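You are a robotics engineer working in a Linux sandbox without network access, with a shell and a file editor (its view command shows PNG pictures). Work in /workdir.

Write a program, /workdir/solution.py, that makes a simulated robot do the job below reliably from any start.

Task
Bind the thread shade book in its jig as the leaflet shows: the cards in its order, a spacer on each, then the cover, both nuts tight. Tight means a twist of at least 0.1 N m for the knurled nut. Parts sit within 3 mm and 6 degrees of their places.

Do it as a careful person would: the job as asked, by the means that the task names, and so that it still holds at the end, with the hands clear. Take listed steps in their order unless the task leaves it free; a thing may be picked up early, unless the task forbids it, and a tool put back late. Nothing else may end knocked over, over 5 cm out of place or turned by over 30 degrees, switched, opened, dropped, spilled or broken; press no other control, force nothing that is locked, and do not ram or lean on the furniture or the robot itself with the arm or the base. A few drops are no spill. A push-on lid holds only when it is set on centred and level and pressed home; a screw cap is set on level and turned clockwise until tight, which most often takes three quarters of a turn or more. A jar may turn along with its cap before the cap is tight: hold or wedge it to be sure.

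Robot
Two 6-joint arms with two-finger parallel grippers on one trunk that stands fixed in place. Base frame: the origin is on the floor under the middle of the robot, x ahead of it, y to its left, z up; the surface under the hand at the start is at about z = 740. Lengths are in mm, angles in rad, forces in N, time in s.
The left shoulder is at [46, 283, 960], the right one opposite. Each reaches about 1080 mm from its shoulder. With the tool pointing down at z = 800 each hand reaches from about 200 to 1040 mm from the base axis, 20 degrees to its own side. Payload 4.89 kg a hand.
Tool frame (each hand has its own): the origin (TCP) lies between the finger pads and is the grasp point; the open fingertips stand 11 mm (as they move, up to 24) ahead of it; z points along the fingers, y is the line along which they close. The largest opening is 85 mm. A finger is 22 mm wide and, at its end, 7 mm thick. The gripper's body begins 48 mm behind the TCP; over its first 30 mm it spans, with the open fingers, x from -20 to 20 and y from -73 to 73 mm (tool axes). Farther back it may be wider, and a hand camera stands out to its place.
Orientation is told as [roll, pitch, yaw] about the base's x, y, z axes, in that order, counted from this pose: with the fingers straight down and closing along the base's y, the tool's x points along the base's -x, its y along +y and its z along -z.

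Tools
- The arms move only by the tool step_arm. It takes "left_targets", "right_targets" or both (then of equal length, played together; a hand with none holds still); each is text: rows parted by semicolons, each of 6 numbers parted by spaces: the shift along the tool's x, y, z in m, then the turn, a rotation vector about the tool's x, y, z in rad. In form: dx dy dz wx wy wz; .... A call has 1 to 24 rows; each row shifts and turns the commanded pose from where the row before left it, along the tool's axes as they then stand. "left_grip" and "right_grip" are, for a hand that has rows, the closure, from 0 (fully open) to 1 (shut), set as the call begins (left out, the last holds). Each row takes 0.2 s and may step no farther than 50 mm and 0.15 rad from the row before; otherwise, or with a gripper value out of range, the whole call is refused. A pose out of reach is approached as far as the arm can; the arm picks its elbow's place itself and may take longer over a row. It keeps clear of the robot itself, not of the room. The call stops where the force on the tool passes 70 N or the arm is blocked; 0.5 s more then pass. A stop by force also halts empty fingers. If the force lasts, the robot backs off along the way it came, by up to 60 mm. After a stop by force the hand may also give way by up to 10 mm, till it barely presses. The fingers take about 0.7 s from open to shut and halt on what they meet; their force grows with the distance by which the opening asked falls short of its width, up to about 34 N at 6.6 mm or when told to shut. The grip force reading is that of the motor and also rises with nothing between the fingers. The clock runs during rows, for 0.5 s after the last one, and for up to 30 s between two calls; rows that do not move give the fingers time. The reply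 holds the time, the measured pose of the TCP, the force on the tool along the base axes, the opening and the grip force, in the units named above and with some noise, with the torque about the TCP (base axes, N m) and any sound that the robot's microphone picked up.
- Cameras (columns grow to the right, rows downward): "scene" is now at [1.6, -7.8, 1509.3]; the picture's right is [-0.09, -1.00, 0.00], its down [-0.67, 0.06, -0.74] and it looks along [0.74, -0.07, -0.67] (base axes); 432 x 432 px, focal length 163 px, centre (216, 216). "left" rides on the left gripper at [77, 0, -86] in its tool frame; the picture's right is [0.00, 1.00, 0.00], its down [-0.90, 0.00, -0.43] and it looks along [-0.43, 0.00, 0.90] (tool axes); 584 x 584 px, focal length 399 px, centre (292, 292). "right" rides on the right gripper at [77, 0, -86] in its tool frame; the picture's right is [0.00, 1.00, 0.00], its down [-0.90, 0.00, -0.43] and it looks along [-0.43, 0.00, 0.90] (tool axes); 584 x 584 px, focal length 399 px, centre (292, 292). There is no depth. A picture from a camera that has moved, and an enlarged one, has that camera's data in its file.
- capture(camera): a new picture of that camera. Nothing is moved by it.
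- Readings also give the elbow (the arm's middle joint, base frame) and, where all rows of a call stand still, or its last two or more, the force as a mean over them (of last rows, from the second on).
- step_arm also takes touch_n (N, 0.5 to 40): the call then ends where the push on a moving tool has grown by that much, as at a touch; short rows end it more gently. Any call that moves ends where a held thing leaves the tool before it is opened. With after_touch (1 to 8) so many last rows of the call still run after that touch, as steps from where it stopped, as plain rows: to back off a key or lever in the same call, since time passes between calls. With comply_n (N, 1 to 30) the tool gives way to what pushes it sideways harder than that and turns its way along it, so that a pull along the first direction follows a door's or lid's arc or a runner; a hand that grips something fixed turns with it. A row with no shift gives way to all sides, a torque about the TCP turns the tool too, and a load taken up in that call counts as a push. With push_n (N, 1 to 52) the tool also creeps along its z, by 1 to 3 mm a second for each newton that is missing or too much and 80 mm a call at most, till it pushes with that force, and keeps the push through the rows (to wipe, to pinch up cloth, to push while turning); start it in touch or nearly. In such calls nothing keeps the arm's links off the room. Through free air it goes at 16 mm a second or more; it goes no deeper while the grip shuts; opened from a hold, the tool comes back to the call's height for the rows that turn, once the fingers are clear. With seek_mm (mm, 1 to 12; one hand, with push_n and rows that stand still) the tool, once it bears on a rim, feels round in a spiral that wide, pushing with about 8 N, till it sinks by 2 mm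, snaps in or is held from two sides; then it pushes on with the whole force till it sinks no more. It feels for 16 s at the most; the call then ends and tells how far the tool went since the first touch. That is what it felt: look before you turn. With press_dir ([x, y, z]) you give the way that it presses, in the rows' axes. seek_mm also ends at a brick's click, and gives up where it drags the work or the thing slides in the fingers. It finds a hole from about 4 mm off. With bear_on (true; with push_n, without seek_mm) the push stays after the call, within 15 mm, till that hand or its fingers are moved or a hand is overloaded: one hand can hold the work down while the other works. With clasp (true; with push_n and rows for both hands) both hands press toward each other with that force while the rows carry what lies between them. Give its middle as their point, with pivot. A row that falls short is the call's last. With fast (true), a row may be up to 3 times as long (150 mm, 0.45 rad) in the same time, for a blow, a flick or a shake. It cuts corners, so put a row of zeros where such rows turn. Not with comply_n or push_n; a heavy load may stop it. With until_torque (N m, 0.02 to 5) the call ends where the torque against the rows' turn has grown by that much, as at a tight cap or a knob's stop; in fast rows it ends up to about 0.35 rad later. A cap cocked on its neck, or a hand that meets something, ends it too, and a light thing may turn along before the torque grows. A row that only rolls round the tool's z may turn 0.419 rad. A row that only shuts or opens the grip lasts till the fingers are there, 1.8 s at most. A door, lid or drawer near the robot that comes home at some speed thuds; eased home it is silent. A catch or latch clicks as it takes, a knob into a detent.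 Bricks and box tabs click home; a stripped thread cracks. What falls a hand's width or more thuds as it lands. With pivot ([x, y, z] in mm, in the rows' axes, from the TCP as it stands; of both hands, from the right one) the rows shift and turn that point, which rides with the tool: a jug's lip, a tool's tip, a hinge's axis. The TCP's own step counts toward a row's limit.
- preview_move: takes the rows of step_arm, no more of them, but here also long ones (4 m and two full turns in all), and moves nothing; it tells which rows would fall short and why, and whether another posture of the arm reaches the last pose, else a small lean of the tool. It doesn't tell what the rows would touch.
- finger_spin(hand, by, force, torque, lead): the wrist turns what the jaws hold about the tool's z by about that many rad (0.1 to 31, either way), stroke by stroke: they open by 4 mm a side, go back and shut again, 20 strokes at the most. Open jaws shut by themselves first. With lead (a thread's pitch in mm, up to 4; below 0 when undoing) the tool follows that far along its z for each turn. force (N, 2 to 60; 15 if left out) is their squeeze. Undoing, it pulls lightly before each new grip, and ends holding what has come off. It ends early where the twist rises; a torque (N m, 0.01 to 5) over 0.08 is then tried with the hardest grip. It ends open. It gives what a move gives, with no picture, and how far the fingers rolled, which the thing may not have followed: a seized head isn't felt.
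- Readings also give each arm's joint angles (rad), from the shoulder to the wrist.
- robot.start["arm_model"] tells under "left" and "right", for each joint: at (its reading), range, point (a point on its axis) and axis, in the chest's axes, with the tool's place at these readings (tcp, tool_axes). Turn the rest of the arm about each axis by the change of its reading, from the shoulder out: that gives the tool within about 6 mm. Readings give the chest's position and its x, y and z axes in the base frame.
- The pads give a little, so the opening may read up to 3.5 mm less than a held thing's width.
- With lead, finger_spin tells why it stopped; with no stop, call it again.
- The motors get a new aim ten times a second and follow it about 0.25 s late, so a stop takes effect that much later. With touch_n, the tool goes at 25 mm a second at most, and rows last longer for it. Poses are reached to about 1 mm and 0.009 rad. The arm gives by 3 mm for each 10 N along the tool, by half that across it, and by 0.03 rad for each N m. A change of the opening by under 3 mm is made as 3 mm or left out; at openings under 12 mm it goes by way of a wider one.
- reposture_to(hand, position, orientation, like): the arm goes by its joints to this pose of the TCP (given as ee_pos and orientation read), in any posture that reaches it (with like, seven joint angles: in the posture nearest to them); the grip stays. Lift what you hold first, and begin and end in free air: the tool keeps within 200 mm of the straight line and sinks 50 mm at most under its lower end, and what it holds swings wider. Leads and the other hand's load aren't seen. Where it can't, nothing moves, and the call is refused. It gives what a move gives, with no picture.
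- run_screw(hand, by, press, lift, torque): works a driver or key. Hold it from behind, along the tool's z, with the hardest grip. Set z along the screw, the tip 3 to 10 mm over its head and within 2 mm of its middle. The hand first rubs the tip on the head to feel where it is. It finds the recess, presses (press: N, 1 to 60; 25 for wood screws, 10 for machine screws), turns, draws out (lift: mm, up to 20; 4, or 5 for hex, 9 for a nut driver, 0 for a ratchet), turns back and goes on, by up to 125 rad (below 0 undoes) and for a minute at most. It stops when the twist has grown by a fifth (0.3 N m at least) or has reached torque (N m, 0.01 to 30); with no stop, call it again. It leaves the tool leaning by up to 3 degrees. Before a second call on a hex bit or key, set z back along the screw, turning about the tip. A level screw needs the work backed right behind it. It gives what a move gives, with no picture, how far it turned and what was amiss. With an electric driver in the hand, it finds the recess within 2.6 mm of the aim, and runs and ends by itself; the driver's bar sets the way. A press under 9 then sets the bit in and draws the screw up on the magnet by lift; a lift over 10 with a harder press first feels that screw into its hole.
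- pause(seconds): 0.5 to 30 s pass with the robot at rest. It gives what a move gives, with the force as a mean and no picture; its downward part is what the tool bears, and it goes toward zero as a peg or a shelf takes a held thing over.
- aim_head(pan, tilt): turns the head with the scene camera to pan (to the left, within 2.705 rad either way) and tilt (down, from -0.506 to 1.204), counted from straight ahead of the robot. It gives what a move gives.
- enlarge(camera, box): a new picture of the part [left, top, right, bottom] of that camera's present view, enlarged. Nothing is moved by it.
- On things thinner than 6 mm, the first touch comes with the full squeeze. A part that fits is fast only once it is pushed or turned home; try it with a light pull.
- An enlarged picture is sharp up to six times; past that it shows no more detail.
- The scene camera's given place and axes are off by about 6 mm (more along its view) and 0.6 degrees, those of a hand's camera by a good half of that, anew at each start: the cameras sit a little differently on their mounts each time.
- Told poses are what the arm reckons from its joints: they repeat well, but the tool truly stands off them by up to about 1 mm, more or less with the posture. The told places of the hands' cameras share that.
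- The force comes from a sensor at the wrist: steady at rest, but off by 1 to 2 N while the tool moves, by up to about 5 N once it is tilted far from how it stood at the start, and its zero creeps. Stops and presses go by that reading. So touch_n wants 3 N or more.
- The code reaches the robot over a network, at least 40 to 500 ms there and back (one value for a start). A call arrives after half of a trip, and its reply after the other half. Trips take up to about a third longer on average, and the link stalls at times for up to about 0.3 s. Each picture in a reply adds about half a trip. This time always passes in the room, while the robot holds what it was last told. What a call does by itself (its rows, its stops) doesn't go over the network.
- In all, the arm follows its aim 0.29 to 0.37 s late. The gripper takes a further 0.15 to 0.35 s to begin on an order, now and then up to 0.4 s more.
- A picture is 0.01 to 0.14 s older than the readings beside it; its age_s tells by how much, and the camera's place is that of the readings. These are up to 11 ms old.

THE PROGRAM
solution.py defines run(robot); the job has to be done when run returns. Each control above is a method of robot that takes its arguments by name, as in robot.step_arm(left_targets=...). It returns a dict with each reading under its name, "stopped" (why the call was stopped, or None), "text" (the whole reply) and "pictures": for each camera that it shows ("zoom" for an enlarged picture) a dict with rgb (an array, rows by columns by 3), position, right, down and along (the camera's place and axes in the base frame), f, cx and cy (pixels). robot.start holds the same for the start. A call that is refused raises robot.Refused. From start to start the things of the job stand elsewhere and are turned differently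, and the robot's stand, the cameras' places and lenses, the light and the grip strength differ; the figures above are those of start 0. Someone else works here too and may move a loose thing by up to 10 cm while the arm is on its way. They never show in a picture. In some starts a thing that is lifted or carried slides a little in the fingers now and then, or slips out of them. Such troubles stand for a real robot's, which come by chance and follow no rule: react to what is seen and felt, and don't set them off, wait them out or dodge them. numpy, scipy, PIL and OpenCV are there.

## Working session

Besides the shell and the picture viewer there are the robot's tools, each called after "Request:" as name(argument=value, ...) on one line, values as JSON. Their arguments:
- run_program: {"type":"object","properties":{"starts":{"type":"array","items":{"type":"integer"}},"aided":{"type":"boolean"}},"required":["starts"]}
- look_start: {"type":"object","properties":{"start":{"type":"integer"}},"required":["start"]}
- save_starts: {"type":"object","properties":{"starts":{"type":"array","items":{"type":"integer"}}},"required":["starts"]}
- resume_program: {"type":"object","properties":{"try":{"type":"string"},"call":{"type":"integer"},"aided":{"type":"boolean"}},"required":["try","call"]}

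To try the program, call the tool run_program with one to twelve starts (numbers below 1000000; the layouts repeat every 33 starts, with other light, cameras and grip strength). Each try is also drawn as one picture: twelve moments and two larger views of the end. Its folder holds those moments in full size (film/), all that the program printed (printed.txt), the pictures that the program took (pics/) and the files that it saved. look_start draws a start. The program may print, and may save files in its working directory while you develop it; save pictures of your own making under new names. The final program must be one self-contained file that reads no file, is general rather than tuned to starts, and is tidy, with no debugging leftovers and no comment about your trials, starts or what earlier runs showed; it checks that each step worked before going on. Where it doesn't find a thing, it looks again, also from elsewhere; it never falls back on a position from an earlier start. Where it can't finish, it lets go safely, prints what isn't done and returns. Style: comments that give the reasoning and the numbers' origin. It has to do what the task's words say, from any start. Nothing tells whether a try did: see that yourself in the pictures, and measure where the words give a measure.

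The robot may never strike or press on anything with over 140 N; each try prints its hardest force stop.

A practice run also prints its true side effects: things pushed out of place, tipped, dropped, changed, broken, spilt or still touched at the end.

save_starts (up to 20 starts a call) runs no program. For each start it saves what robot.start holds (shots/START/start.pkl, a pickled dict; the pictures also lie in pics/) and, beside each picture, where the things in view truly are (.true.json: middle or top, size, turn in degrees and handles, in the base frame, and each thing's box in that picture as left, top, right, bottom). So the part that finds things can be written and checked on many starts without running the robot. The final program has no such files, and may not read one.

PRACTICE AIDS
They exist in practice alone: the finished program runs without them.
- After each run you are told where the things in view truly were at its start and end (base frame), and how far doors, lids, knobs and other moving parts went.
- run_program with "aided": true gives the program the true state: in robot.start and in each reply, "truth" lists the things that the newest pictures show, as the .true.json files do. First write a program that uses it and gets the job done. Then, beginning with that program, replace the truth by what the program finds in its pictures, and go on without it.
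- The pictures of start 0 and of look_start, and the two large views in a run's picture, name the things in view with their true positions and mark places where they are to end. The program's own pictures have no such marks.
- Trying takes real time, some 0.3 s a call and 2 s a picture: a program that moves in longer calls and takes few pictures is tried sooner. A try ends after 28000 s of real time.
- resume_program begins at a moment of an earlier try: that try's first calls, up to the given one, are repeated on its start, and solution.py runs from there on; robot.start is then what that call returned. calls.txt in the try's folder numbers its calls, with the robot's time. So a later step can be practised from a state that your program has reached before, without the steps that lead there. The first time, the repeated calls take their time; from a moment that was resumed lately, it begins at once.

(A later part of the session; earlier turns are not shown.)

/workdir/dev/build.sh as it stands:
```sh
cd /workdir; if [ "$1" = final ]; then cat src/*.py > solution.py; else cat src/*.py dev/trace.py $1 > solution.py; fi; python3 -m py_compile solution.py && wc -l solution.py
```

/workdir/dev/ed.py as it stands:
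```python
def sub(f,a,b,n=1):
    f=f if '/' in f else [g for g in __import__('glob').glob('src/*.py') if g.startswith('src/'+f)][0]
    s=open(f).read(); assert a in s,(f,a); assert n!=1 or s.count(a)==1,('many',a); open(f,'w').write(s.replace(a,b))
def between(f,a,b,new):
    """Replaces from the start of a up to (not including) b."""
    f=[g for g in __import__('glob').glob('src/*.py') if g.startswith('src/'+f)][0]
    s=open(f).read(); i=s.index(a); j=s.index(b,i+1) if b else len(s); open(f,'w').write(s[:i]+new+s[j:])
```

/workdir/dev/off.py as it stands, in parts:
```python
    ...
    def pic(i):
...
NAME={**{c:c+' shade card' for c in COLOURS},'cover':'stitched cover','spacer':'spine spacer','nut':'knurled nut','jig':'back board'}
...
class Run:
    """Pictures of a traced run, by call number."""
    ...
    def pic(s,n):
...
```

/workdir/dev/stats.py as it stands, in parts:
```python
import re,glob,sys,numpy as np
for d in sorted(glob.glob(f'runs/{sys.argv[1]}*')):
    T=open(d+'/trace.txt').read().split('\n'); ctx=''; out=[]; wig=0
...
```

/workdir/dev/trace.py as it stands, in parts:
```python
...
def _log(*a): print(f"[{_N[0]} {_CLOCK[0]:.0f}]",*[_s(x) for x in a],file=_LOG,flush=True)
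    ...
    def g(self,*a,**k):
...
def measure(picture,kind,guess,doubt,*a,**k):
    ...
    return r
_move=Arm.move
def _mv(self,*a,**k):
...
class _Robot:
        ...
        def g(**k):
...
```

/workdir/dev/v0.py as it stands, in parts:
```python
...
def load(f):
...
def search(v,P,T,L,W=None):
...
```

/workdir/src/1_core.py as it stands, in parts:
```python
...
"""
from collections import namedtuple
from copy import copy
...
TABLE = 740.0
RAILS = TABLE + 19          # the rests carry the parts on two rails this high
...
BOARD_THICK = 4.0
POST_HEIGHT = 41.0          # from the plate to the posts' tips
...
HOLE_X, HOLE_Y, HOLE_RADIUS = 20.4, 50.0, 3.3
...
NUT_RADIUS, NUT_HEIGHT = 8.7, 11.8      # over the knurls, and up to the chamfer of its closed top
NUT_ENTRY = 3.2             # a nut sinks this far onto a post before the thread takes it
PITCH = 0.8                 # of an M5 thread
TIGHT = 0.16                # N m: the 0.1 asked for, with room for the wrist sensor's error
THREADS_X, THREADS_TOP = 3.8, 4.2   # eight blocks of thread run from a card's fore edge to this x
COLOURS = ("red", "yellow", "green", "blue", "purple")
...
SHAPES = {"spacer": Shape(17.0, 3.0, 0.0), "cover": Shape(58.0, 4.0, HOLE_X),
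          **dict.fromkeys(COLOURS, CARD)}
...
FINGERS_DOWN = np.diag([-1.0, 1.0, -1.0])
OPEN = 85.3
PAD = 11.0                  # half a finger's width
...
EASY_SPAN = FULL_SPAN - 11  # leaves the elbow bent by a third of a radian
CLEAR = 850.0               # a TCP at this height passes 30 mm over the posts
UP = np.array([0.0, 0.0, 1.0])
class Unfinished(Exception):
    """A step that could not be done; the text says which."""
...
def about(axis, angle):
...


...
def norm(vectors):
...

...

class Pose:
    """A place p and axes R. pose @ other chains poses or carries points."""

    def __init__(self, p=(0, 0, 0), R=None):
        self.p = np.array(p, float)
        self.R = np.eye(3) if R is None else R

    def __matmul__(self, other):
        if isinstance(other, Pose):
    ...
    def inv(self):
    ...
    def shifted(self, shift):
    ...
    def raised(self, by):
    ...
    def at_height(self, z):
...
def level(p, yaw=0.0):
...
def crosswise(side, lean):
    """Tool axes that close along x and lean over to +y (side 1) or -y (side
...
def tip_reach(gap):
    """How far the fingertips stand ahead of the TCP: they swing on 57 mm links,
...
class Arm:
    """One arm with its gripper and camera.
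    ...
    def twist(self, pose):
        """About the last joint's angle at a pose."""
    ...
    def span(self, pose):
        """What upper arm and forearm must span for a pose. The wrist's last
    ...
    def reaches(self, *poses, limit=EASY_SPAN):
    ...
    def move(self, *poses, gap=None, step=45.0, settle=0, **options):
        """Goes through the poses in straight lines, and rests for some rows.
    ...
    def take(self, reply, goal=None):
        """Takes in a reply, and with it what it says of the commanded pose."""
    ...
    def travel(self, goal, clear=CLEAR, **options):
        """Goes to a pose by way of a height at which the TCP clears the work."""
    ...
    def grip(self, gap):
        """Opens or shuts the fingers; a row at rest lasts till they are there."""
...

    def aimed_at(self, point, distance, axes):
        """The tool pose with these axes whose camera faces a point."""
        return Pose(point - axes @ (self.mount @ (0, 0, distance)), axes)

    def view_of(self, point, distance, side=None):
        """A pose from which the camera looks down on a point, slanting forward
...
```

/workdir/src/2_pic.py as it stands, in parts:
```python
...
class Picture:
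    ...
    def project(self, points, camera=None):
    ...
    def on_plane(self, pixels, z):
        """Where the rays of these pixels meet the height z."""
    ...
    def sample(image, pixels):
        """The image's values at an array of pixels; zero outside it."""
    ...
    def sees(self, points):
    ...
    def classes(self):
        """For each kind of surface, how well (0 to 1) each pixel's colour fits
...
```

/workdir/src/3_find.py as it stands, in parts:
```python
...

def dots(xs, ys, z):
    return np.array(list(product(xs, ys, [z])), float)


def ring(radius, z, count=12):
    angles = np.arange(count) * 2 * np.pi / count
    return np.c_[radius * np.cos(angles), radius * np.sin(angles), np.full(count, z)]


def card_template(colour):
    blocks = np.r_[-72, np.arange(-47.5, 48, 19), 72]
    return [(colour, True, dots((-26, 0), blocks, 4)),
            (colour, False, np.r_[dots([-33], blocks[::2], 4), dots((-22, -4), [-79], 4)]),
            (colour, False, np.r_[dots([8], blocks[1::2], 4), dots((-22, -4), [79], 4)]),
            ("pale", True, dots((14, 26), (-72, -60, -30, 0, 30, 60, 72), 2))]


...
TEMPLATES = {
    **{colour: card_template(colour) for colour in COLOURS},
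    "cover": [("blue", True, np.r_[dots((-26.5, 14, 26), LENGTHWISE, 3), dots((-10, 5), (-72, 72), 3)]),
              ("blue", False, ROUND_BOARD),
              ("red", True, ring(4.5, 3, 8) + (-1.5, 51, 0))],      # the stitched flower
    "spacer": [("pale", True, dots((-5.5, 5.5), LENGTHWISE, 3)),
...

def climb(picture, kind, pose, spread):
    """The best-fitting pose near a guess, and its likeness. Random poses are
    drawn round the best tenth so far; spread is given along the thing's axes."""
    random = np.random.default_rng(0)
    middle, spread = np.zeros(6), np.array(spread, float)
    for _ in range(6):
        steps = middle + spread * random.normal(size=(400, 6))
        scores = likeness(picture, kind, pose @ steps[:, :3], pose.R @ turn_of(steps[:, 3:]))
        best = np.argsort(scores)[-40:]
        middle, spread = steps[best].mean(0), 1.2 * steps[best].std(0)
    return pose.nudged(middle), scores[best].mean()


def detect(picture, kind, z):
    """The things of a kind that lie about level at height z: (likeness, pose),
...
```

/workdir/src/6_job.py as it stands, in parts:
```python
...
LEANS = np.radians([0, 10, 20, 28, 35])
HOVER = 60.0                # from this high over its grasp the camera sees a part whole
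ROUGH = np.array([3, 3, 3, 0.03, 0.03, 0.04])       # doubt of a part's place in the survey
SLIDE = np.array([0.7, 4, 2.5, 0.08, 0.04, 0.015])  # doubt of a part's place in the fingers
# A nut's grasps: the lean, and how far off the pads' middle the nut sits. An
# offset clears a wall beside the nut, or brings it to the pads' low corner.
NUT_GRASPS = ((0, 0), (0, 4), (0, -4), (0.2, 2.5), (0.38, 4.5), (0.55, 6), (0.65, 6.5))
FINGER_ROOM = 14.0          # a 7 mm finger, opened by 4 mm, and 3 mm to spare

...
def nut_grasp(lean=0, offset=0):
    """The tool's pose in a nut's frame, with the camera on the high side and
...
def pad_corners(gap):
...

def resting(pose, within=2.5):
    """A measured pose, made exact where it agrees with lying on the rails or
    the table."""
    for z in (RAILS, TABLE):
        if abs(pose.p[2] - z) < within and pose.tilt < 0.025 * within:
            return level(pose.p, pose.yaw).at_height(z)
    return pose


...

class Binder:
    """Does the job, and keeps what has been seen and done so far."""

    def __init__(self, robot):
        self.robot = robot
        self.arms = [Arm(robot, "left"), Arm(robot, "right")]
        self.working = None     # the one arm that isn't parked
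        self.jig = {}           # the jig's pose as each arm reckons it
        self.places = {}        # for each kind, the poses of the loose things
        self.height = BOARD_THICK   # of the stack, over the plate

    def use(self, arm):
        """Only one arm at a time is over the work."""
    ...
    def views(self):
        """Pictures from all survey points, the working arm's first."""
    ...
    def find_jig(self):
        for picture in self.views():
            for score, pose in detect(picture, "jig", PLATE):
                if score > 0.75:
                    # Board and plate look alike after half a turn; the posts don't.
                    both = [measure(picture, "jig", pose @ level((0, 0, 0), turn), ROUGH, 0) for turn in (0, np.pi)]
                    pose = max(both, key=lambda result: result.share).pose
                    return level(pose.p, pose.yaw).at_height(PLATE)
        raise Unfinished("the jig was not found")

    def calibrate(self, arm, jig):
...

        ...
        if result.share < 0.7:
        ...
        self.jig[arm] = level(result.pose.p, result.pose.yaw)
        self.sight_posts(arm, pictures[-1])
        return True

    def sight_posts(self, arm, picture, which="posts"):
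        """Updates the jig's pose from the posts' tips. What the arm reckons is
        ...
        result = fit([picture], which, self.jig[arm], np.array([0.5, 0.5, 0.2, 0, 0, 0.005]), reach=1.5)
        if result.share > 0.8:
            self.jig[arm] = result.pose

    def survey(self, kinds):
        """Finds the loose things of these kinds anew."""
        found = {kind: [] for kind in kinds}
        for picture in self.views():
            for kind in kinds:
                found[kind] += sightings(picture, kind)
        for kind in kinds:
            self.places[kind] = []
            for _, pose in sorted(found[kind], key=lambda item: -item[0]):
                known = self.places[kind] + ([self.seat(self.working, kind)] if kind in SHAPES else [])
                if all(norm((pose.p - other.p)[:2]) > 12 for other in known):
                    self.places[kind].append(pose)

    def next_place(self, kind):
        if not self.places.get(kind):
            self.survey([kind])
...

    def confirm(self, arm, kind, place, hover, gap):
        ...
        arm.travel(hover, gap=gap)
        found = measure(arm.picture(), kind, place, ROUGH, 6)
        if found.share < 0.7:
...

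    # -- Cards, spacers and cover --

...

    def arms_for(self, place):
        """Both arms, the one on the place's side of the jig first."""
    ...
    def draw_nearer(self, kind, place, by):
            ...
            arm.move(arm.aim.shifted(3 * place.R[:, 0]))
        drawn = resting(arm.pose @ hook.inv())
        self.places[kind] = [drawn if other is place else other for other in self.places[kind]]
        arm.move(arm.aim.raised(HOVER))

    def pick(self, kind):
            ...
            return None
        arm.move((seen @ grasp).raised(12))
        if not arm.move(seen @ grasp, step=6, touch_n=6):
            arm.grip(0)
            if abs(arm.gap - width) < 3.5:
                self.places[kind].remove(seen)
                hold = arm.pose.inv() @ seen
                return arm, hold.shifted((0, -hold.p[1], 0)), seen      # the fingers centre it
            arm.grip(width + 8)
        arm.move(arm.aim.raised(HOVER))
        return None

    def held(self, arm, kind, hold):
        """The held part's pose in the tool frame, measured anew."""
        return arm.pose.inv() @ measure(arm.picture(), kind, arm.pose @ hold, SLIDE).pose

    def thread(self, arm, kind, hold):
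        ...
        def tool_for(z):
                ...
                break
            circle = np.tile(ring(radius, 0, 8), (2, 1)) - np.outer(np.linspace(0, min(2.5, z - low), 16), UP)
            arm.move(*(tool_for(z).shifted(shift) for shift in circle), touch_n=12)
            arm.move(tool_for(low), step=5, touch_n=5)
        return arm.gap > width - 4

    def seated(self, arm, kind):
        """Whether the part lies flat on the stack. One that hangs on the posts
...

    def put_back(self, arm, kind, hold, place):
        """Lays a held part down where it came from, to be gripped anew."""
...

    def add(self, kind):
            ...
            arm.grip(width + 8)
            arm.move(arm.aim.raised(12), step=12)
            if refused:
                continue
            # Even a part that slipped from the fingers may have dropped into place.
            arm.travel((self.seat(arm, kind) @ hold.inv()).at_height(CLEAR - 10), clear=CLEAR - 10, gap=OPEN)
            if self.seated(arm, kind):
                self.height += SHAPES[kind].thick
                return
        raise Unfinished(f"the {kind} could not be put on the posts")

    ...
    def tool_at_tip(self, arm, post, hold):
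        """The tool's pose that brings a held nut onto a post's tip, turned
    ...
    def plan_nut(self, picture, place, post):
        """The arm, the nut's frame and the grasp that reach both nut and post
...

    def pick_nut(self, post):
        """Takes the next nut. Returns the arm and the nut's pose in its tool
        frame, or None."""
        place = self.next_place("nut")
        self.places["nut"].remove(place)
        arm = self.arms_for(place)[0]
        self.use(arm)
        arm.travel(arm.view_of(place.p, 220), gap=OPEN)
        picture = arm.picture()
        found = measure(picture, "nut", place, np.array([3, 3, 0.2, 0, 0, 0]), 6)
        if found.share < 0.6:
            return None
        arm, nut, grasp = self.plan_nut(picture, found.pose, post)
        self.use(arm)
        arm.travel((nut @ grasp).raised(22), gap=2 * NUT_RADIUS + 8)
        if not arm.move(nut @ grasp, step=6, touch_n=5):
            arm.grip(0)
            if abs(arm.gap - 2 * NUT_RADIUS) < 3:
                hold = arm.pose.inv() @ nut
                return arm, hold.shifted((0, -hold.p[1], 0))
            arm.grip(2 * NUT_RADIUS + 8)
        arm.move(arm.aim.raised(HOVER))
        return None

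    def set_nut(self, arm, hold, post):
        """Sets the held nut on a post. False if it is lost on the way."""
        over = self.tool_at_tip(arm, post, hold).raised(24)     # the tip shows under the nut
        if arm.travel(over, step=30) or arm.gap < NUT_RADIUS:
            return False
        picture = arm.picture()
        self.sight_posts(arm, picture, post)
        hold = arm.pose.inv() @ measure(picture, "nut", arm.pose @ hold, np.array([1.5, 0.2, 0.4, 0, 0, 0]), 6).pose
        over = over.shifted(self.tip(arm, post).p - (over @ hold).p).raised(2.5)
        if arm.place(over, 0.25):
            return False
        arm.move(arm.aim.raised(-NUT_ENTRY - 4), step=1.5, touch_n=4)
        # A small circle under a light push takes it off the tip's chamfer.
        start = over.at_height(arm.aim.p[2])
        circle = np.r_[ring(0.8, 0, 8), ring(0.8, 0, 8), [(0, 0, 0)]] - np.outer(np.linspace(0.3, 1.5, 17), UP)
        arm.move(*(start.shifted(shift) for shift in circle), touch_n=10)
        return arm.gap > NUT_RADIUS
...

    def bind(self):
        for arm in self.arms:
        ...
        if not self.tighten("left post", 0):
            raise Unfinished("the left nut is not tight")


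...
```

```bash
cd /workdir && cp -r src /tmp/src_018 && python3 - <<'E'
exec(open('dev/ed.py').read())
sub('1',"TIGHT = 0.16                # N m: the 0.1 asked for, with room for the wrist sensor's error\n",
"""TIGHT = 0.15                # N m: the 0.1 asked for, with room for the wrist sensor's error
LEAST_TIGHT = 0.115         # what must do where the fingers slip before that
""")
sub('1','from collections import namedtuple','import re\nfrom collections import namedtuple')
sub('1','''    def aimed_at(''','''    def press(self, reach, step=2.0):
        """Goes down by up to reach mm till it touches, then 1.2 mm more: the
        arm gives by 0.3 mm a newton, so that is a push of about 4 N."""
        if self.move(self.aim.raised(-reach), step=step, touch_n=4):
            self.move(self.aim.raised(-1.2), settle=1)

    def circle(self, middle, radius, sink):
        """Goes twice round a pose and back to it, sinking on the way."""
        shifts = np.r_[ring(radius, 0, 8), ring(radius, 0, 8), [(0, 0, 0)]] - np.outer(np.linspace(0, sink, 17), UP)
        return self.move(*(middle.shifted(shift) for shift in shifts), touch_n=10)

    def aimed_at(''')
between('3','def dots(','def card_template','')
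sub('1','''class Pose:''','''def dots(xs, ys, z):
    return np.array(list(product(xs, ys, [z])), float)


def ring(radius, z, count=12):
    angles = np.arange(count) * 2 * np.pi / count
    return np.c_[radius * np.cos(angles), radius * np.sin(angles), np.full(count, z)]


class Pose:''')
sub('3','''def climb(''','''def shows_colour(picture, kind, pose):
    """Whether the visible part of a thing at a pose has its main colour."""
    name, _, points = TEMPLATES[kind][0]
    seen = (pose @ points)[picture.sees(pose @ points)]
    return len(seen) > 2 and picture.sample(picture.classes[name], picture.project(seen)).mean() > 0.4


def climb(''')
between('6','def resting(','class Binder','''def locate(picture, kind, guess, tries):
    """A loose part's pose near a guess, or None. It most likely lies flat on
    the rails or the table; failing that, its height and tilt are fitted too."""
    for z in sorted((RAILS, TABLE), key=lambda z: abs(z - guess.p[2])):
        found = measure(picture, kind, level(picture.on_plane(picture.project(guess.p), z), guess.yaw), FLAT, tries)
        if found.share > 0.82 and shows_colour(picture, kind, found.pose):
            return found._replace(pose=level(found.pose.p, found.pose.yaw).at_height(z))
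    found = measure(picture, kind, guess, ASKEW, 2 * tries)
    return found if found.share > 0.75 and shows_colour(picture, kind, found.pose) else None


def sightings(picture, kind):
    """The things of a kind in a picture, as (merit, pose): found by their
    colours and confirmed by their edges."""
    if kind == "nut":       # the nuts printed on the leaflet reach a likeness of 0.8
        return [(score, pose) for score, pose in detect(picture, kind, TABLE) if score > 0.87]
    found = []
    for score, guess in detect(picture, kind, RAILS - 3):
        result = locate(picture, kind, guess, 2) if score > 0.35 else None
        if result:
            half_turn = kind == "spacer" and abs(result.pose.yaw) > np.pi / 2       # it has no front
            found.append((score + result.share, result.pose @ level((0, 0, 0), np.pi * half_turn)))
    return found


def twist_of(reply):
    """The twist (N m) at which a spin ended; 0 if it didn't end by one."""
    reason = reply["stopped"] or ""
    slip = re.search(r"about ([\\d.]+) N m", reason)
    return float(slip[1]) if slip else np.inf if "torque asked for" in reason else 0


''')
between('6','ROUGH = ','# A nut\'s grasps','''# How much a thing's pose is in doubt, along and about its own axes:
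FLAT = np.array([3, 3, 0.7, 0.005, 0.005, 0.03])    # on the rails or the table
ASKEW = np.array([4, 4, 7, 0.08, 0.08, 0.05])       # anywhere else
SLIDE = np.array([0.7, 4, 2.5, 0.08, 0.04, 0.015])  # in the fingers
''')
sub('6','''pose @ level((0, 0, 0), turn), ROUGH, 0) for turn in (0, np.pi)]''','''pose @ level((0, 0, 0), turn), FLAT * (1, 1, 4, 6, 6, 1), 0)
                            for turn in (0, np.pi)]''')
sub('6','''        self.height = BOARD_THICK   # of the stack, over the plate
''','''        self.needed = {**dict.fromkeys(SHAPES, 1), "spacer": len(COLOURS), "nut": 2}
        self.height = BOARD_THICK   # of the stack, over the plate
        self.plate = {}         # the plate's height as each arm's fingertips feel it
''')
sub('6','''        self.sight_posts(arm, pictures[-1])
        return True
''','''        self.sight_posts(arm, pictures[-1])
        self.plate[arm] = self.feel_top(arm) - BOARD_THICK
        return True
''')
sub('6','if result.share > 0.8:\n            self.jig','if result.share > 0.85:\n            self.jig')
between('6','    def survey(','    def next_place','''    def survey(self, kinds):
        """Finds the loose things of these kinds anew: the likeliest sightings,
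        as many as are still needed, leaving out what is on the posts."""
        found = {kind: [] for kind in kinds}
        for picture in self.views():
            for kind in kinds:
                found[kind] += sightings(picture, kind)
        for kind in kinds:
            places = [self.seat(self.working, kind) if kind in SHAPES else self.jig[self.working]]
            for _, pose in sorted(found[kind], key=lambda item: -item[0]):
                if all(norm((pose.p - other.p)[:2]) > 12 for other in places):
                    places.append(pose)
            self.places[kind] = places[1:1 + self.needed[kind]]

''')
between('6','        found = measure(arm.picture(), kind, place, ROUGH, 6)','    # -- Cards','''        found = locate(arm.picture(), kind, place, 5)
        self.places[kind] = [found.pose if other is place else other for other in self.places[kind]] if found else []
        return found and found.pose

''')
sub('6','''        drawn = resting(arm.pose @ hook.inv())
''','''        drawn = place @ Pose((min(0, (place.inv() @ arm.pose @ hook.inv()).p[0]), 0, 0))
''')
between('6','        arm.move((seen @ grasp).raised(12))','    def held(','''        arm.move((seen @ grasp).raised(12))
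        # On a bare top the fingers touch down early; they need room to swing out as they shut.
        if arm.move(seen @ grasp, step=5, touch_n=5):
            arm.move(arm.aim.raised(0.3 + tip_reach(width) - tip_reach(width + 8)))
        if (seen.inv() @ arm.pose @ pad_corners(width))[:, 2].min() < SHAPES[kind].thick - 0.5:
            arm.grip(0)
            if abs(arm.gap - width) < 3.5:
                self.places[kind].remove(seen)
                hold = arm.pose.inv() @ seen
                return arm, hold.shifted((0, -hold.p[1], 0)), seen      # the fingers centre it
            arm.grip(width + 8)
        arm.move(arm.aim.raised(HOVER))
        return None

''')
sub('6','''            circle = np.tile(ring(radius, 0, 8), (2, 1)) - np.outer(np.linspace(0, min(2.5, z - low), 16), UP)
            arm.move(*(tool_for(z).shifted(shift) for shift in circle), touch_n=12)
''','''            arm.circle(tool_for(z), radius, min(2.5, z - low))
''')
between('6','    def seated(','    def put_back','''    def feel_top(self, arm, expected=np.inf):
        """The height of the stack's spine, felt with the shut fingers midway
        between the posts. A part that lies higher than expected has caught on
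        a shoulder or on one of the jig's corners; rubbed round, it drops off."""
        middle = self.jig[arm] @ Pose((HOLE_X, 0, POST_HEIGHT + 3))
        for lean in LEANS:
            axes = crosswise(arm.sign, lean)
            low_corner = (-PAD * (lean > 0), 0, tip_reach(0))
            over = middle @ Pose(-axes @ low_corner, axes)
            if arm.reaches(over):
                break
        arm.travel(over, clear=over.p[2], gap=0)
        arm.move(over.raised(self.height + 5 - POST_HEIGHT), step=5, touch_n=4)
        for radius in (1.2, 2, 3, None):
            arm.press(POST_HEIGHT)
            top = (arm.pose @ pad_corners(0))[:, 2].min()
            if top < expected + 0.8 or not radius:
                break
            arm.circle(over.at_height(arm.aim.p[2]), radius, 1.5)
        arm.move(over)
        return top

    def seated(self, arm, kind, view):
        """Whether the part lies flat on the stack, by touch and then by sight
        from a tool pose. One that lies askew there is the next to be picked."""
        top = self.plate[arm] + self.height + SHAPES[kind].thick
        felt = self.feel_top(arm, top) - top
        arm.travel(view, clear=0, gap=OPEN)
        picture = arm.picture()
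        self.sight_posts(arm, picture)
        seat = self.seat(arm, kind)
        if abs(felt) < 1.1 and measure(picture, kind, seat, FLAT * (0.2, 0.2, 1, 1, 1, 0.3), 6).share > 0.6:
            return True
        found = felt > -1.1 and locate(picture, kind, seat.raised(felt), 12)
        self.places[kind] = [found.pose] if found else []
        return False

''')
sub('6','''            arm.travel((self.seat(arm, kind) @ hold.inv()).at_height(CLEAR - 10), clear=CLEAR - 10, gap=OPEN)
            if self.seated(arm, kind):
                self.height += SHAPES[kind].thick
''','''            if self.seated(arm, kind, (self.seat(arm, kind) @ hold.inv()).at_height(CLEAR - 10)):
                self.height += SHAPES[kind].thick
                self.needed[kind] -= 1
''')
sub('6','''            arm.move(arm.aim.raised(12), step=12)
            if refused:''','''            arm.move(arm.aim.raised(10), arm.aim.at_height(max(arm.aim.p[2] + 10, CLEAR - 25)), step=25)
            if refused:''')
between('6','    def pick_nut(','    def bind(','''    def pick_nut(self, post):
        """Takes the next nut. Returns the arm and the nut's pose in its tool
        frame, or None."""
        place = self.next_place("nut")
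        self.places["nut"].remove(place)
        arm = self.arms_for(place)[0]
        self.use(arm)
        arm.travel(arm.view_of(place.p, 220), gap=OPEN)
        picture = arm.picture()
        found = measure(picture, "nut", place, FLAT * (1, 1, 0.3, 0, 0, 0), 6)
        if found.share > 0.7 and shows_colour(picture, "nut", found.pose):
            arm, nut, grasp = self.plan_nut(picture, found.pose, post)
            self.use(arm)
            arm.travel((nut @ grasp).at_height(CLEAR - 15), gap=NUT_GAP)
            if not arm.move(nut @ grasp, step=5, touch_n=5):
                arm.grip(0)
                if abs(arm.gap - 2 * NUT_RADIUS) < 3:
                    hold = arm.pose.inv() @ nut
                    return arm, hold.shifted((0, -hold.p[1], 0))
                arm.grip(NUT_GAP)
            arm.move(arm.aim.raised(HOVER))
        self.places["nut"] = []
        return None

    def set_nut(self, arm, hold, post):
        """Sets the held nut on a post. False if it is lost, has slid in the
        fingers, or doesn't find the post."""
        over = self.tool_at_tip(arm, post, hold)
        # From here the camera sees the tip past the nut.
        if arm.travel((over @ hold @ Pose((8, 0, 18)) @ hold.inv()), step=30):
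            return False
        picture = arm.picture()
        self.sight_posts(arm, picture, post)
        found = measure(picture, "nut", arm.pose @ hold, np.array([1.5, 0.6, 0.4, 0, 0, 0]), 6)
        if found.share < 0.7 or norm(found.pose.p - (arm.pose @ hold).p) > 2.5:
            return False
        hold, tip = arm.pose.inv() @ found.pose, self.tip(arm, post).p
        over = over.shifted(tip - (over @ hold).p)
        if arm.place(over.raised(3), 0.25):
            return False
        # The bore takes the tip from about 1 mm off; circles under a light push find it from farther.
        for radius in (0.8, 1.6, 2.4, None):
            arm.press(NUT_ENTRY + 5, step=1.5)
            if (arm.pose @ hold).p[2] < tip[2] - NUT_ENTRY + 0.5:
                return arm.gap > NUT_RADIUS
            if radius:
                arm.circle(over.at_height(arm.aim.p[2]), radius, 0.5)
        return False

    def rest_nut(self, arm, hold):
        """Stands the held nut on the cover, where it can be gripped anew, upright."""
        place = self.jig[arm] @ Pose((0, 0, self.height))
        tool = self.tool_at_tip(arm, "left post", hold)
        tool = tool.shifted(place.p - (tool @ hold).p)
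        arm.travel(tool.raised(15), step=30)
        arm.press(20)
        self.places["nut"].insert(0, place)

    def nut_height(self, arm, post, expected):
        """How high over the cover a nut stands on a post; None if none shows there."""
        cover, picture = self.jig[arm].p[2] + self.height, arm.picture()
        found = measure(picture, "nut", self.tip(arm, post).at_height(cover + expected),
                        np.array([0.6, 0.6, 2, 0, 0, 0]), 6)
        on_post = norm((found.pose.p - self.tip(arm, post).p)[:2]) < 3 and shows_colour(picture, "nut", found.pose)
        return found.pose.p[2] - cover if found.share > 0.6 and on_post else None

    def tighten(self, post, height):
        """Spins down the nut that stands this high over the cover, till it lies
        on the cover and bears the twist. False if no nut is on the post."""
        def grip_at(arm, height):
            return self.tip(arm, post).at_height(self.jig[arm].p[2] + self.height + height) @ nut_grasp()

        arm = min(self.arms, key=lambda arm: max(arm.span(grip_at(arm, 25)), EASY_SPAN) - (arm is self.working))
        self.use(arm)
        arm.travel(grip_at(arm, height + 18), clear=CLEAR - 15, gap=NUT_GAP)
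        if self.nut_height(arm, post, height) is None:
            return False
        arm.move(grip_at(arm, height), step=5, touch_n=5)
        for _ in range(8):
            # Once the nut should be down, fingers that roll on without a stop are slipping.
            torque = TIGHT if height > -PITCH else LEAST_TIGHT
            reply = self.robot.finger_spin(hand=arm.side, by=16 if height > 0 else 4, lead=PITCH, torque=torque)
            arm.take(reply)
            height -= reply["fingers rolled"] * PITCH / (2 * np.pi)
            if twist_of(reply) >= LEAST_TIGHT:
                arm.move(arm.aim.raised(18), step=9)
                height = self.nut_height(arm, post, 0)
                if height is not None and height < 3:
                    return True
                break
            # The hand drifts a little with each stroke.
            arm.place(Pose(grip_at(arm, max(height, 0)).p, about("z", arm.pose.yaw) @ FINGERS_DOWN), 0.5)
        raise Unfinished(f"the nut on the {post} is not tight on the cover")

    def fasten(self, post):
        """Puts a nut on a post and tightens it."""
        for _ in range(8):
            taken = self.pick_nut(post)
            if taken is None:
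                continue
            arm, hold = taken
            # A hand that leans far hides the post behind the nut.
            on_post = hold.tilt > np.pi - 0.3 and self.set_nut(arm, hold, post)
            if not on_post and arm.gap > NUT_RADIUS:
                self.rest_nut(arm, hold)
            arm.grip(NUT_GAP)
            arm.move(arm.aim.raised(20), step=10)
            if on_post and self.tighten(post, POST_HEIGHT - NUT_ENTRY - self.height):
                self.needed["nut"] -= 1
                return
        raise Unfinished(f"no nut could be set on the {post}")

''')
sub('6','FINGER_ROOM = ','NUT_GAP = 2 * NUT_RADIUS + 8\nFINGER_ROOM = ')
sub('6','raise Unfinished("the left nut is not tight")','raise Unfinished("the first nut is no longer on its post")')
sub('6','''        tool = self.tool_at_tip(arm, "left post", hold)
''','''        tool = self.tool_at_tip(arm, post, hold)
''')
sub('6','def rest_nut(self, arm, hold):','def rest_nut(self, arm, hold, post):')
sub('6','self.rest_nut(arm, hold)','self.rest_nut(arm, hold, post)')
sub('dev/trace.py',"_move=Arm.move","""_sight=Binder.sight_posts
def _sp(self,arm,p,*a):
    j=self.jig[arm]; _sight(self,arm,p,*a); _log('  sight',arm,p,self.jig[arm],'same' if j is self.jig[arm] else '')
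Binder.sight_posts=_sp
_move=Arm.move""")
E
sh dev/build.sh; cat > dev/t_loc.py <<'E'
exec(open('dev/off.py').read())
import re
Ls=pickle.load(open('dev/layouts.pkl','rb'))
for name in sys.argv[1:]:
    R=Run(name); s=int(R.dir.split('start')[-1]); T=open(R.dir+'/trace.txt').read(); t=time.time()
    a=int(re.search(r'\[(\d+) \d+\] > survey',T).group(1)); b=int(re.search(r'\[(\d+) \d+\] < survey',T).group(1))
    P=[R.pic(n) for n in R.by if a<n<=b]; out=[]
    for kind in [*SHAPES,'nut']:
        f=sorted([x for p in P for x in sightings(p,kind)],key=lambda x:-x[0]); pl=[]
        for m,q in f:
            if all(norm((q.p-o.p)[:2])>12 for _,o in pl): pl.append((m,q))
        tr=np.array([i['centre'] for i in Ls.get(s%33,[]) if i['name']==NAME[kind]] or [[0,0,0]])
        out.append(kind[:3]+' '+' '.join(f"{m:.1f}/{norm(tr[:,:2]-q.p[:2]).min():.0f}"+('' if q.p[2] in(RAILS,) or kind=='nut' else f'z{q.p[2]:.0f}') for m,q in pl))
    bad=[]
    for m in re.finditer(r'> confirm . (\w+) .*\n(?:.*\n)?.*?measure pic(\d+)',T):
        p=R.pic(int(m[2])); g=Pose(*p.fits[0][1]); r=locate(p,m[1],level(g.p,g.yaw),5)
        if not r or r.pose.p[2]!=RAILS or r.share<.86: bad.append((int(m[2]),m[1],r and (round(r.share,2),r.pose.p[2].round())))
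    print(s,' | '.join(out),bad,round(time.time()-t))
E
python3 dev/t_loc.py 018_start34 018_start41 018_start48 018_start36 > /tmp/a.txt & python3 dev/t_loc.py 018_start54 018_start40 018_start56 018_start61; wait; cat /tmp/a.txt
```

```text
1405 solution.py
54 spa 2.0/3 2.0/3 2.0/2 2.0/4 2.0/3 1.4/386z734 1.3/329z752 | cov 2.0/2 | red 2.0/3 | yel 2.0/1 | gre 1.9/2 | blu 2.0/3 | pur 2.0/3 | nut 1.0/4 1.0/4 [] 24
40 spa 2.0/1 2.0/1 2.0/1 2.0/2 2.0/2 1.2/472z757 1.2/278z751 | cov 2.0/1 | red 2.0/1 | yel 2.0/2 | gre 2.0/3 | blu 2.0/1 | pur 2.0/2 | nut 1.0/1 1.0/115 [] 23
56 spa 2.0/1 2.0/2 2.0/1 2.0/2 2.0/2 | cov 2.0/1 | red 2.0/1 | yel 2.0/2 | gre 1.9/2z740 | blu 2.0/1 | pur 2.0/2 | nut 1.0/1 1.0/322 [] 24
61 spa 2.0/2 2.0/2 2.0/1 2.0/2 2.0/2 | cov 2.0/0 1.3/238z740 | red 2.0/1 | yel 2.0/0 | gre 1.8/1 | blu 2.0/2 | pur 2.0/1 | nut 1.0/3 1.0/2 [(127, 'spacer', (np.float64(0.82), np.float64(760.0))), (132, 'spacer', (np.float64(0.83), np.float64(759.0))), (137, 'spacer', None), (288, 'green', (np.float64(0.85), np.float64(759.0)))] 29
34 spa 2.0/4 2.0/4 2.0/3 2.0/4 2.0/3 | cov 2.0/2 | red 2.0/3 | yel 2.0/3 | gre 2.0/3 | blu 2.0/1 | pur 2.0/5 | nut 1.0/1 1.0/3 [] 20
41 spa 2.0/1 2.0/2 2.0/0 2.0/1 2.0/1 | cov 2.0/2 | red 2.0/0 | yel 2.0/2 | gre 1.9/0 | blu 2.0/3 | pur 2.0/2 | nut 1.0/5 1.0/3 [] 22
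48 spa 2.0/1 2.0/0 2.0/2 1.9/2 1.9/2 1.2/360z744 | cov 2.0/1 | red 2.0/1 | yel 2.0/1 | gre 1.8/1 | blu 2.0/3 | pur 2.0/2 | nut 1.0/1 1.0/3 [(74, 'spacer', (np.float64(0.85), np.float64(759.0))), (177, 'spacer', None)] 24
36 spa 2.0/3 2.0/3 2.0/3 2.0/4 2.0/4 1.1/496z803 | cov 2.0/2 1.2/212z743 | red 2.0/2 | yel 2.0/1 | gre 1.9/0 | blu 2.0/3 | pur 2.0/3 | nut 1.0/2 1.0/4 [] 29
```

```bash
cd /workdir && wc -l src/*.py solution.py && cat src/1_core.py
```

```text
   326 src/1_core.py
   100 src/2_pic.py
    91 src/3_find.py
   162 src/4_fit.py
    51 src/5_leaflet.py
   612 src/6_job.py
  1405 solution.py
  2747 total
"""Binds the thread shade book in its jig.

Both hand cameras survey the table and are calibrated on the jig. Each card,
spacer and the cover is then gripped across its width, its two holes are
measured in the hand and lowered over the posts, and its seat is checked in a
picture. Last, the two nuts are set on the posts and spun tight.

Lengths are in mm, angles in rad, forces in N; poses are in the base frame
unless a comment says otherwise.
"""
import re
from collections import namedtuple
from copy import copy
from functools import cached_property
from itertools import product

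import cv2
import numpy as np
from scipy.ndimage import gaussian_filter1d
from scipy.optimize import least_squares
from scipy.spatial.transform import Rotation

# ---- The work, as measured in calibrated pictures ---------------------------
# A flat part's frame lies in the middle of its underside: x points across it
# to the spine, y along it, z up.
TABLE = 740.0
RAILS = TABLE + 19          # the rests carry the parts on two rails this high
PLATE = TABLE + 9           # the jig's plate, on which the back board lies
PLATE_HALF = (49.0, 99.0)
BOARD_THICK = 4.0
POST_HEIGHT = 41.0          # from the plate to the posts' tips
SHOULDER = 31.7             # to where the plain shafts end in a small step under the thread
HALF_LENGTH = 75.0
HOLE_X, HOLE_Y, HOLE_RADIUS = 20.4, 50.0, 3.3
POST_RADIUS = 2.45
NUT_RADIUS, NUT_HEIGHT = 8.7, 11.8      # over the knurls, and up to the chamfer of its closed top
NUT_ENTRY = 3.2             # a nut sinks this far onto a post before the thread takes it
PITCH = 0.8                 # of an M5 thread
TIGHT = 0.15                # N m: the 0.1 asked for, with room for the wrist sensor's error
LEAST_TIGHT = 0.115         # what must do where the fingers slip before that
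THREADS_X, THREADS_TOP = 3.8, 4.2   # eight blocks of thread run from a card's fore edge to this x
COLOURS = ("red", "yellow", "green", "blue", "purple")

Shape = namedtuple("Shape", "width thick hole_x")
CARD = Shape(58.0, 2.0, HOLE_X)
SHAPES = {"spacer": Shape(17.0, 3.0, 0.0), "cover": Shape(58.0, 4.0, HOLE_X),
          **dict.fromkeys(COLOURS, CARD)}

# ---- The robot, from its description and arm model --------------------------
FINGERS_DOWN = np.diag([-1.0, 1.0, -1.0])
OPEN = 85.3
PAD = 11.0                  # half a finger's width
FULL_SPAN = 817.0           # upper arm and forearm, stretched out
EASY_SPAN = FULL_SPAN - 11  # leaves the elbow bent by a third of a radian
CLEAR = 850.0               # a TCP at this height passes 30 mm over the posts
UP = np.array([0.0, 0.0, 1.0])


class Unfinished(Exception):
    """A step that could not be done; the text says which."""


# ---- Geometry ---------------------------------------------------------------

def about(axis, angle):
    return Rotation.from_euler(axis, angle).as_matrix()


def turn_of(vector):
    return Rotation.from_rotvec(vector).as_matrix()


def vector_of(turn):
    return Rotation.from_matrix(turn).as_rotvec()


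def wrapped(angle):
    return (angle + np.pi) % (2 * np.pi) - np.pi


def norm(vectors):
    return np.linalg.norm(vectors, axis=-1)


def unit(vectors):
    return vectors / np.maximum(norm(vectors), 1e-9)[..., None]


def dots(xs, ys, z):
    return np.array(list(product(xs, ys, [z])), float)


def ring(radius, z, count=12):
    angles = np.arange(count) * 2 * np.pi / count
    return np.c_[radius * np.cos(angles), radius * np.sin(angles), np.full(count, z)]


class Pose:
    """A place p and axes R. pose @ other chains poses or carries points."""

    def __init__(self, p=(0, 0, 0), R=None):
        self.p = np.array(p, float)
        self.R = np.eye(3) if R is None else R

    def __matmul__(self, other):
        if isinstance(other, Pose):
            return Pose(self.p + self.R @ other.p, self.R @ other.R)
        return np.asarray(other, float) @ self.R.T + self.p

    def inv(self):
        return Pose(-self.R.T @ self.p, self.R.T)

    def shifted(self, shift):
        return Pose(self.p + shift, self.R)

    def raised(self, by):
        return self.shifted(by * UP)

    def at_height(self, z):
        return self.raised(z - self.p[2])

    def nudged(self, step):
        """Shifted by step[:3] and turned by step[3:], along its own axes."""
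        return self @ Pose(step[:3], turn_of(step[3:]))

    @property
    def yaw(self):
        return np.arctan2(-self.R[0, 1], self.R[1, 1])

    @property
    def tilt(self):
        return np.arccos(np.clip(self.R[2, 2], -1, 1))


def level(p, yaw=0.0):
    return Pose(p, about("z", yaw))


def crosswise(side, lean):
    """Tool axes that close along x and lean over to +y (side 1) or -y (side
    -1), with the camera on the high side."""
    return about("x", -side * lean) @ about("z", side * np.pi / 2) @ FINGERS_DOWN


def lean_and_roll(tool):
    """A tool's axes as a turn about the vertical (roll) from fingers down,
    followed by a turn about a level axis (lean, a rotation vector)."""
    lean = unit(np.cross(tool.R[:, 2], UP)) * (np.pi - tool.tilt)
    return lean, Pose(R=turn_of(-lean) @ tool.R).yaw


def tip_reach(gap):
    """How far the fingertips stand ahead of the TCP: they swing on 57 mm links,
    from 11 mm when open to 25 mm when nearly shut."""
    return np.sqrt(57.15 ** 2 - (gap / 2 - 5.6) ** 2) - 32.15


# ---- Arm --------------------------------------------------------------------

class Arm:
    """One arm with its gripper and camera.

    step_arm takes steps from the commanded pose, which the robot doesn't tell
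    and follows only to about half a millimetre. A small Kalman filter keeps
    that pose (self.aim) from the readings, so errors don't pile up.
    """

    def __init__(self, robot, side):
        self.robot, self.side = robot, side
        self.sign = 1 if side == "left" else -1
        self.reply = robot.start
        self.aim = self.pose
        self.doubt = np.diag([1.0] * 3 + [0.005 ** 2] * 3)
        self.shoulder = (np.array(robot.start["chest position"])
                         + robot.start["arm_model"][side]["point"][0])
        self.mount = self.pose.inv() @ told_pose(robot.start["pictures"][side])
        self.correction = Pose()    # from the camera's told pose to its true one
        self.white = None           # the table's colour in this camera

    def reading(self, name):
        return self.reply[f"{self.side}_{name}"]

    @property
    def pose(self):
        turn = Rotation.from_euler("xyz", self.reading("orientation")).as_matrix()
        return Pose(self.reading("ee_pos"), turn @ FINGERS_DOWN)

    @property
    def gap(self):
        return self.reading("finger_gap")

    def heading(self, point):
        """The direction of the plane in which the arm works to bring its wrist
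        to a point; that plane passes the shoulder's axis 134 mm inside."""
        x, y = (point - self.shoulder)[:2]
        return np.arctan2(y, x) + self.sign * np.arcsin(min(1, 134 / np.hypot(x, y)))

    def twist(self, pose):
        """About the last joint's angle at a pose."""
        return wrapped(pose.yaw - self.heading(pose @ (0, 0, -242)))

    def span(self, pose):
        """What upper arm and forearm must span for a pose. The wrist's last
        two links measure 100 and 242 mm; the last joint ends at 3.05 rad."""
        if abs(self.twist(pose)) > 2.8:
            return np.inf
        wrist = pose @ (0, 0, -242)
        out, across, _ = about("z", self.heading(wrist)).T
        link = unit(np.cross(pose.R[:, 2], across))
        rest = wrist - 100 * link * np.sign(link @ out) - self.shoulder
        return np.hypot(rest @ out, rest[2])

    def reaches(self, *poses, limit=EASY_SPAN):
        return all(self.span(pose) <= limit for pose in poses)

    def move(self, *poses, gap=None, step=45.0, settle=0, **options):
        """Goes through the poses in straight lines, and rests for some rows.
        Returns why the robot stopped early, or None."""
        if gap is not None:
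            options[f"{self.side}_grip"] = float(np.clip(1 - gap / OPEN, 0, 1))
        goals = [*poses, *poses[-1:] * settle]
        while goals:
            way = self._way(goals, step)
            way, goals = way[:25], way[25:]     # a call has 24 rows at most
            steps = [a.inv() @ b for a, b in zip(way, way[1:])]
            rows = ";".join(" ".join(f"{v:.7f}" for v in (*s.p / 1000, *vector_of(s.R))) for s in steps)
            self.take(self.robot.step_arm(**{f"{self.side}_targets": rows}, **options), way[-1])
            if self.reply["stopped"]:
                return self.reply["stopped"]
            miss = way[-1].inv() @ self.pose
            if "push_n" not in options and (norm(miss.p) > 5 or norm(vector_of(miss.R)) > 0.05):
                return "fell short"
        return None

    def _way(self, goals, step):
        """The poses from the present aim through the goals, a row apart. Lean
        and roll change separately, so that the wrist moves about straight too
        and stays within reach."""
        way = [self.aim]
        for goal in goals:
            start = way[-1]
            (lean, roll), (end_lean, end_roll) = lean_and_roll(start), lean_and_roll(goal)
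            # The roll goes the way round that the last joint allows.
            swing = end_roll - roll
            swing += 2 * np.pi * round((self.twist(goal) - self.twist(start) - swing) / (2 * np.pi))
            count = max(norm(goal.p - start.p) / step, (abs(swing) + norm(end_lean - lean)) / 0.14, 1)
            for t in np.linspace(0, 1, int(np.ceil(count - 0.01)) + 1)[1:]:
                way.append(Pose(start.p + t * (goal.p - start.p),
                                turn_of(lean + t * (end_lean - lean)) @ about("z", roll + t * swing) @ FINGERS_DOWN))
        return way

    def take(self, reply, goal=None):
        """Takes in a reply, and with it what it says of the commanded pose."""
        self.reply = reply
        pose, goal = self.pose, goal or self.aim
        # Rows run along the tool's axes, so an error in turn grows into one in place.
        carry = np.eye(6)
        carry[:3, 3:] = np.cross(np.eye(3), goal.p - self.aim.p).T
        doubt = carry @ self.doubt @ carry.T + np.diag([0.08 ** 2] * 3 + [0.0003 ** 2] * 3)
        error = np.r_[pose.p - goal.p, vector_of(pose.R @ goal.R.T)]
        noise = np.diag([0.4 ** 2] * 3 + [0.003 ** 2] * 3)
        for block in (slice(0, 3), slice(3, 6)):
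            e = error[block]
            unlikely = e @ np.linalg.solve((doubt + noise)[block, block], e) > 16
            if unlikely or (reply["stopped"] and block.start == 0):
                doubt[block, block] += 100 * np.outer(e, e) + noise[block, block]
        gain = doubt @ np.linalg.inv(doubt + noise)
        change = gain @ error
        self.aim = Pose(goal.p + change[:3], turn_of(change[3:]) @ goal.R)
        self.doubt = (np.eye(6) - gain) @ doubt

    def travel(self, goal, clear=CLEAR, **options):
        """Goes to a pose by way of a height at which the TCP clears the work."""
        start = self.aim
        over = [pose.at_height(clear) for pose in (start, goal) if pose.p[2] < clear - 1]
        return self.move(*over, goal, settle=1, **options)

    def place(self, goal, within=0.35):
        """Goes to a nearby pose, and corrects till the reading agrees."""
        aim = goal
        for _ in range(4):
            stopped = self.move(aim, step=15, settle=1)
            miss = np.r_[goal.p - self.pose.p, vector_of(goal.R @ self.pose.R.T)]
            if stopped or (norm(miss[:2]) < within and norm(miss[3:]) < within / HOLE_Y):
                break
            aim = Pose(self.aim.p + miss[:3], turn_of(miss[3:]) @ self.aim.R)
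        return stopped

    def grip(self, gap):
        """Opens or shuts the fingers; a row at rest lasts till they are there."""
        return self.move(self.aim, gap=gap)

    def press(self, reach, step=2.0):
        """Goes down by up to reach mm till it touches, then 1.2 mm more: the
        arm gives by 0.3 mm a newton, so that is a push of about 4 N."""
        if self.move(self.aim.raised(-reach), step=step, touch_n=4):
            self.move(self.aim.raised(-1.2), settle=1)

    def circle(self, middle, radius, sink):
        """Goes twice round a pose and back to it, sinking on the way."""
        shifts = np.r_[ring(radius, 0, 8), ring(radius, 0, 8), [(0, 0, 0)]] - np.outer(np.linspace(0, sink, 17), UP)
        return self.move(*(middle.shifted(shift) for shift in shifts), touch_n=10)

    def aimed_at(self, point, distance, axes):
        """The tool pose with these axes whose camera faces a point."""
        return Pose(point - axes @ (self.mount @ (0, 0, distance)), axes)

    def view_of(self, point, distance, side=None):
        """A pose from which the camera looks down on a point, slanting forward
        no more than the reach needs. The camera is tilted by 0.44 on the hand."""
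        for slant in np.arange(0, 0.9, 0.1):
            pose = self.aimed_at(point, distance, about("y", -slant) @ crosswise(side or self.sign, 0.44))
            if self.reaches(pose):
                break
        return pose

    def park(self):
        self.travel(Pose((600, 470 * self.sign, 1000), crosswise(self.sign, 0.44)), gap=OPEN)

    def picture(self):
        shot = self.robot.capture(camera=self.side)["pictures"][self.side]
        picture = Picture(shot, self.white, self.correction, self.pose, self.gap)
        self.white = picture.white
        return picture
```

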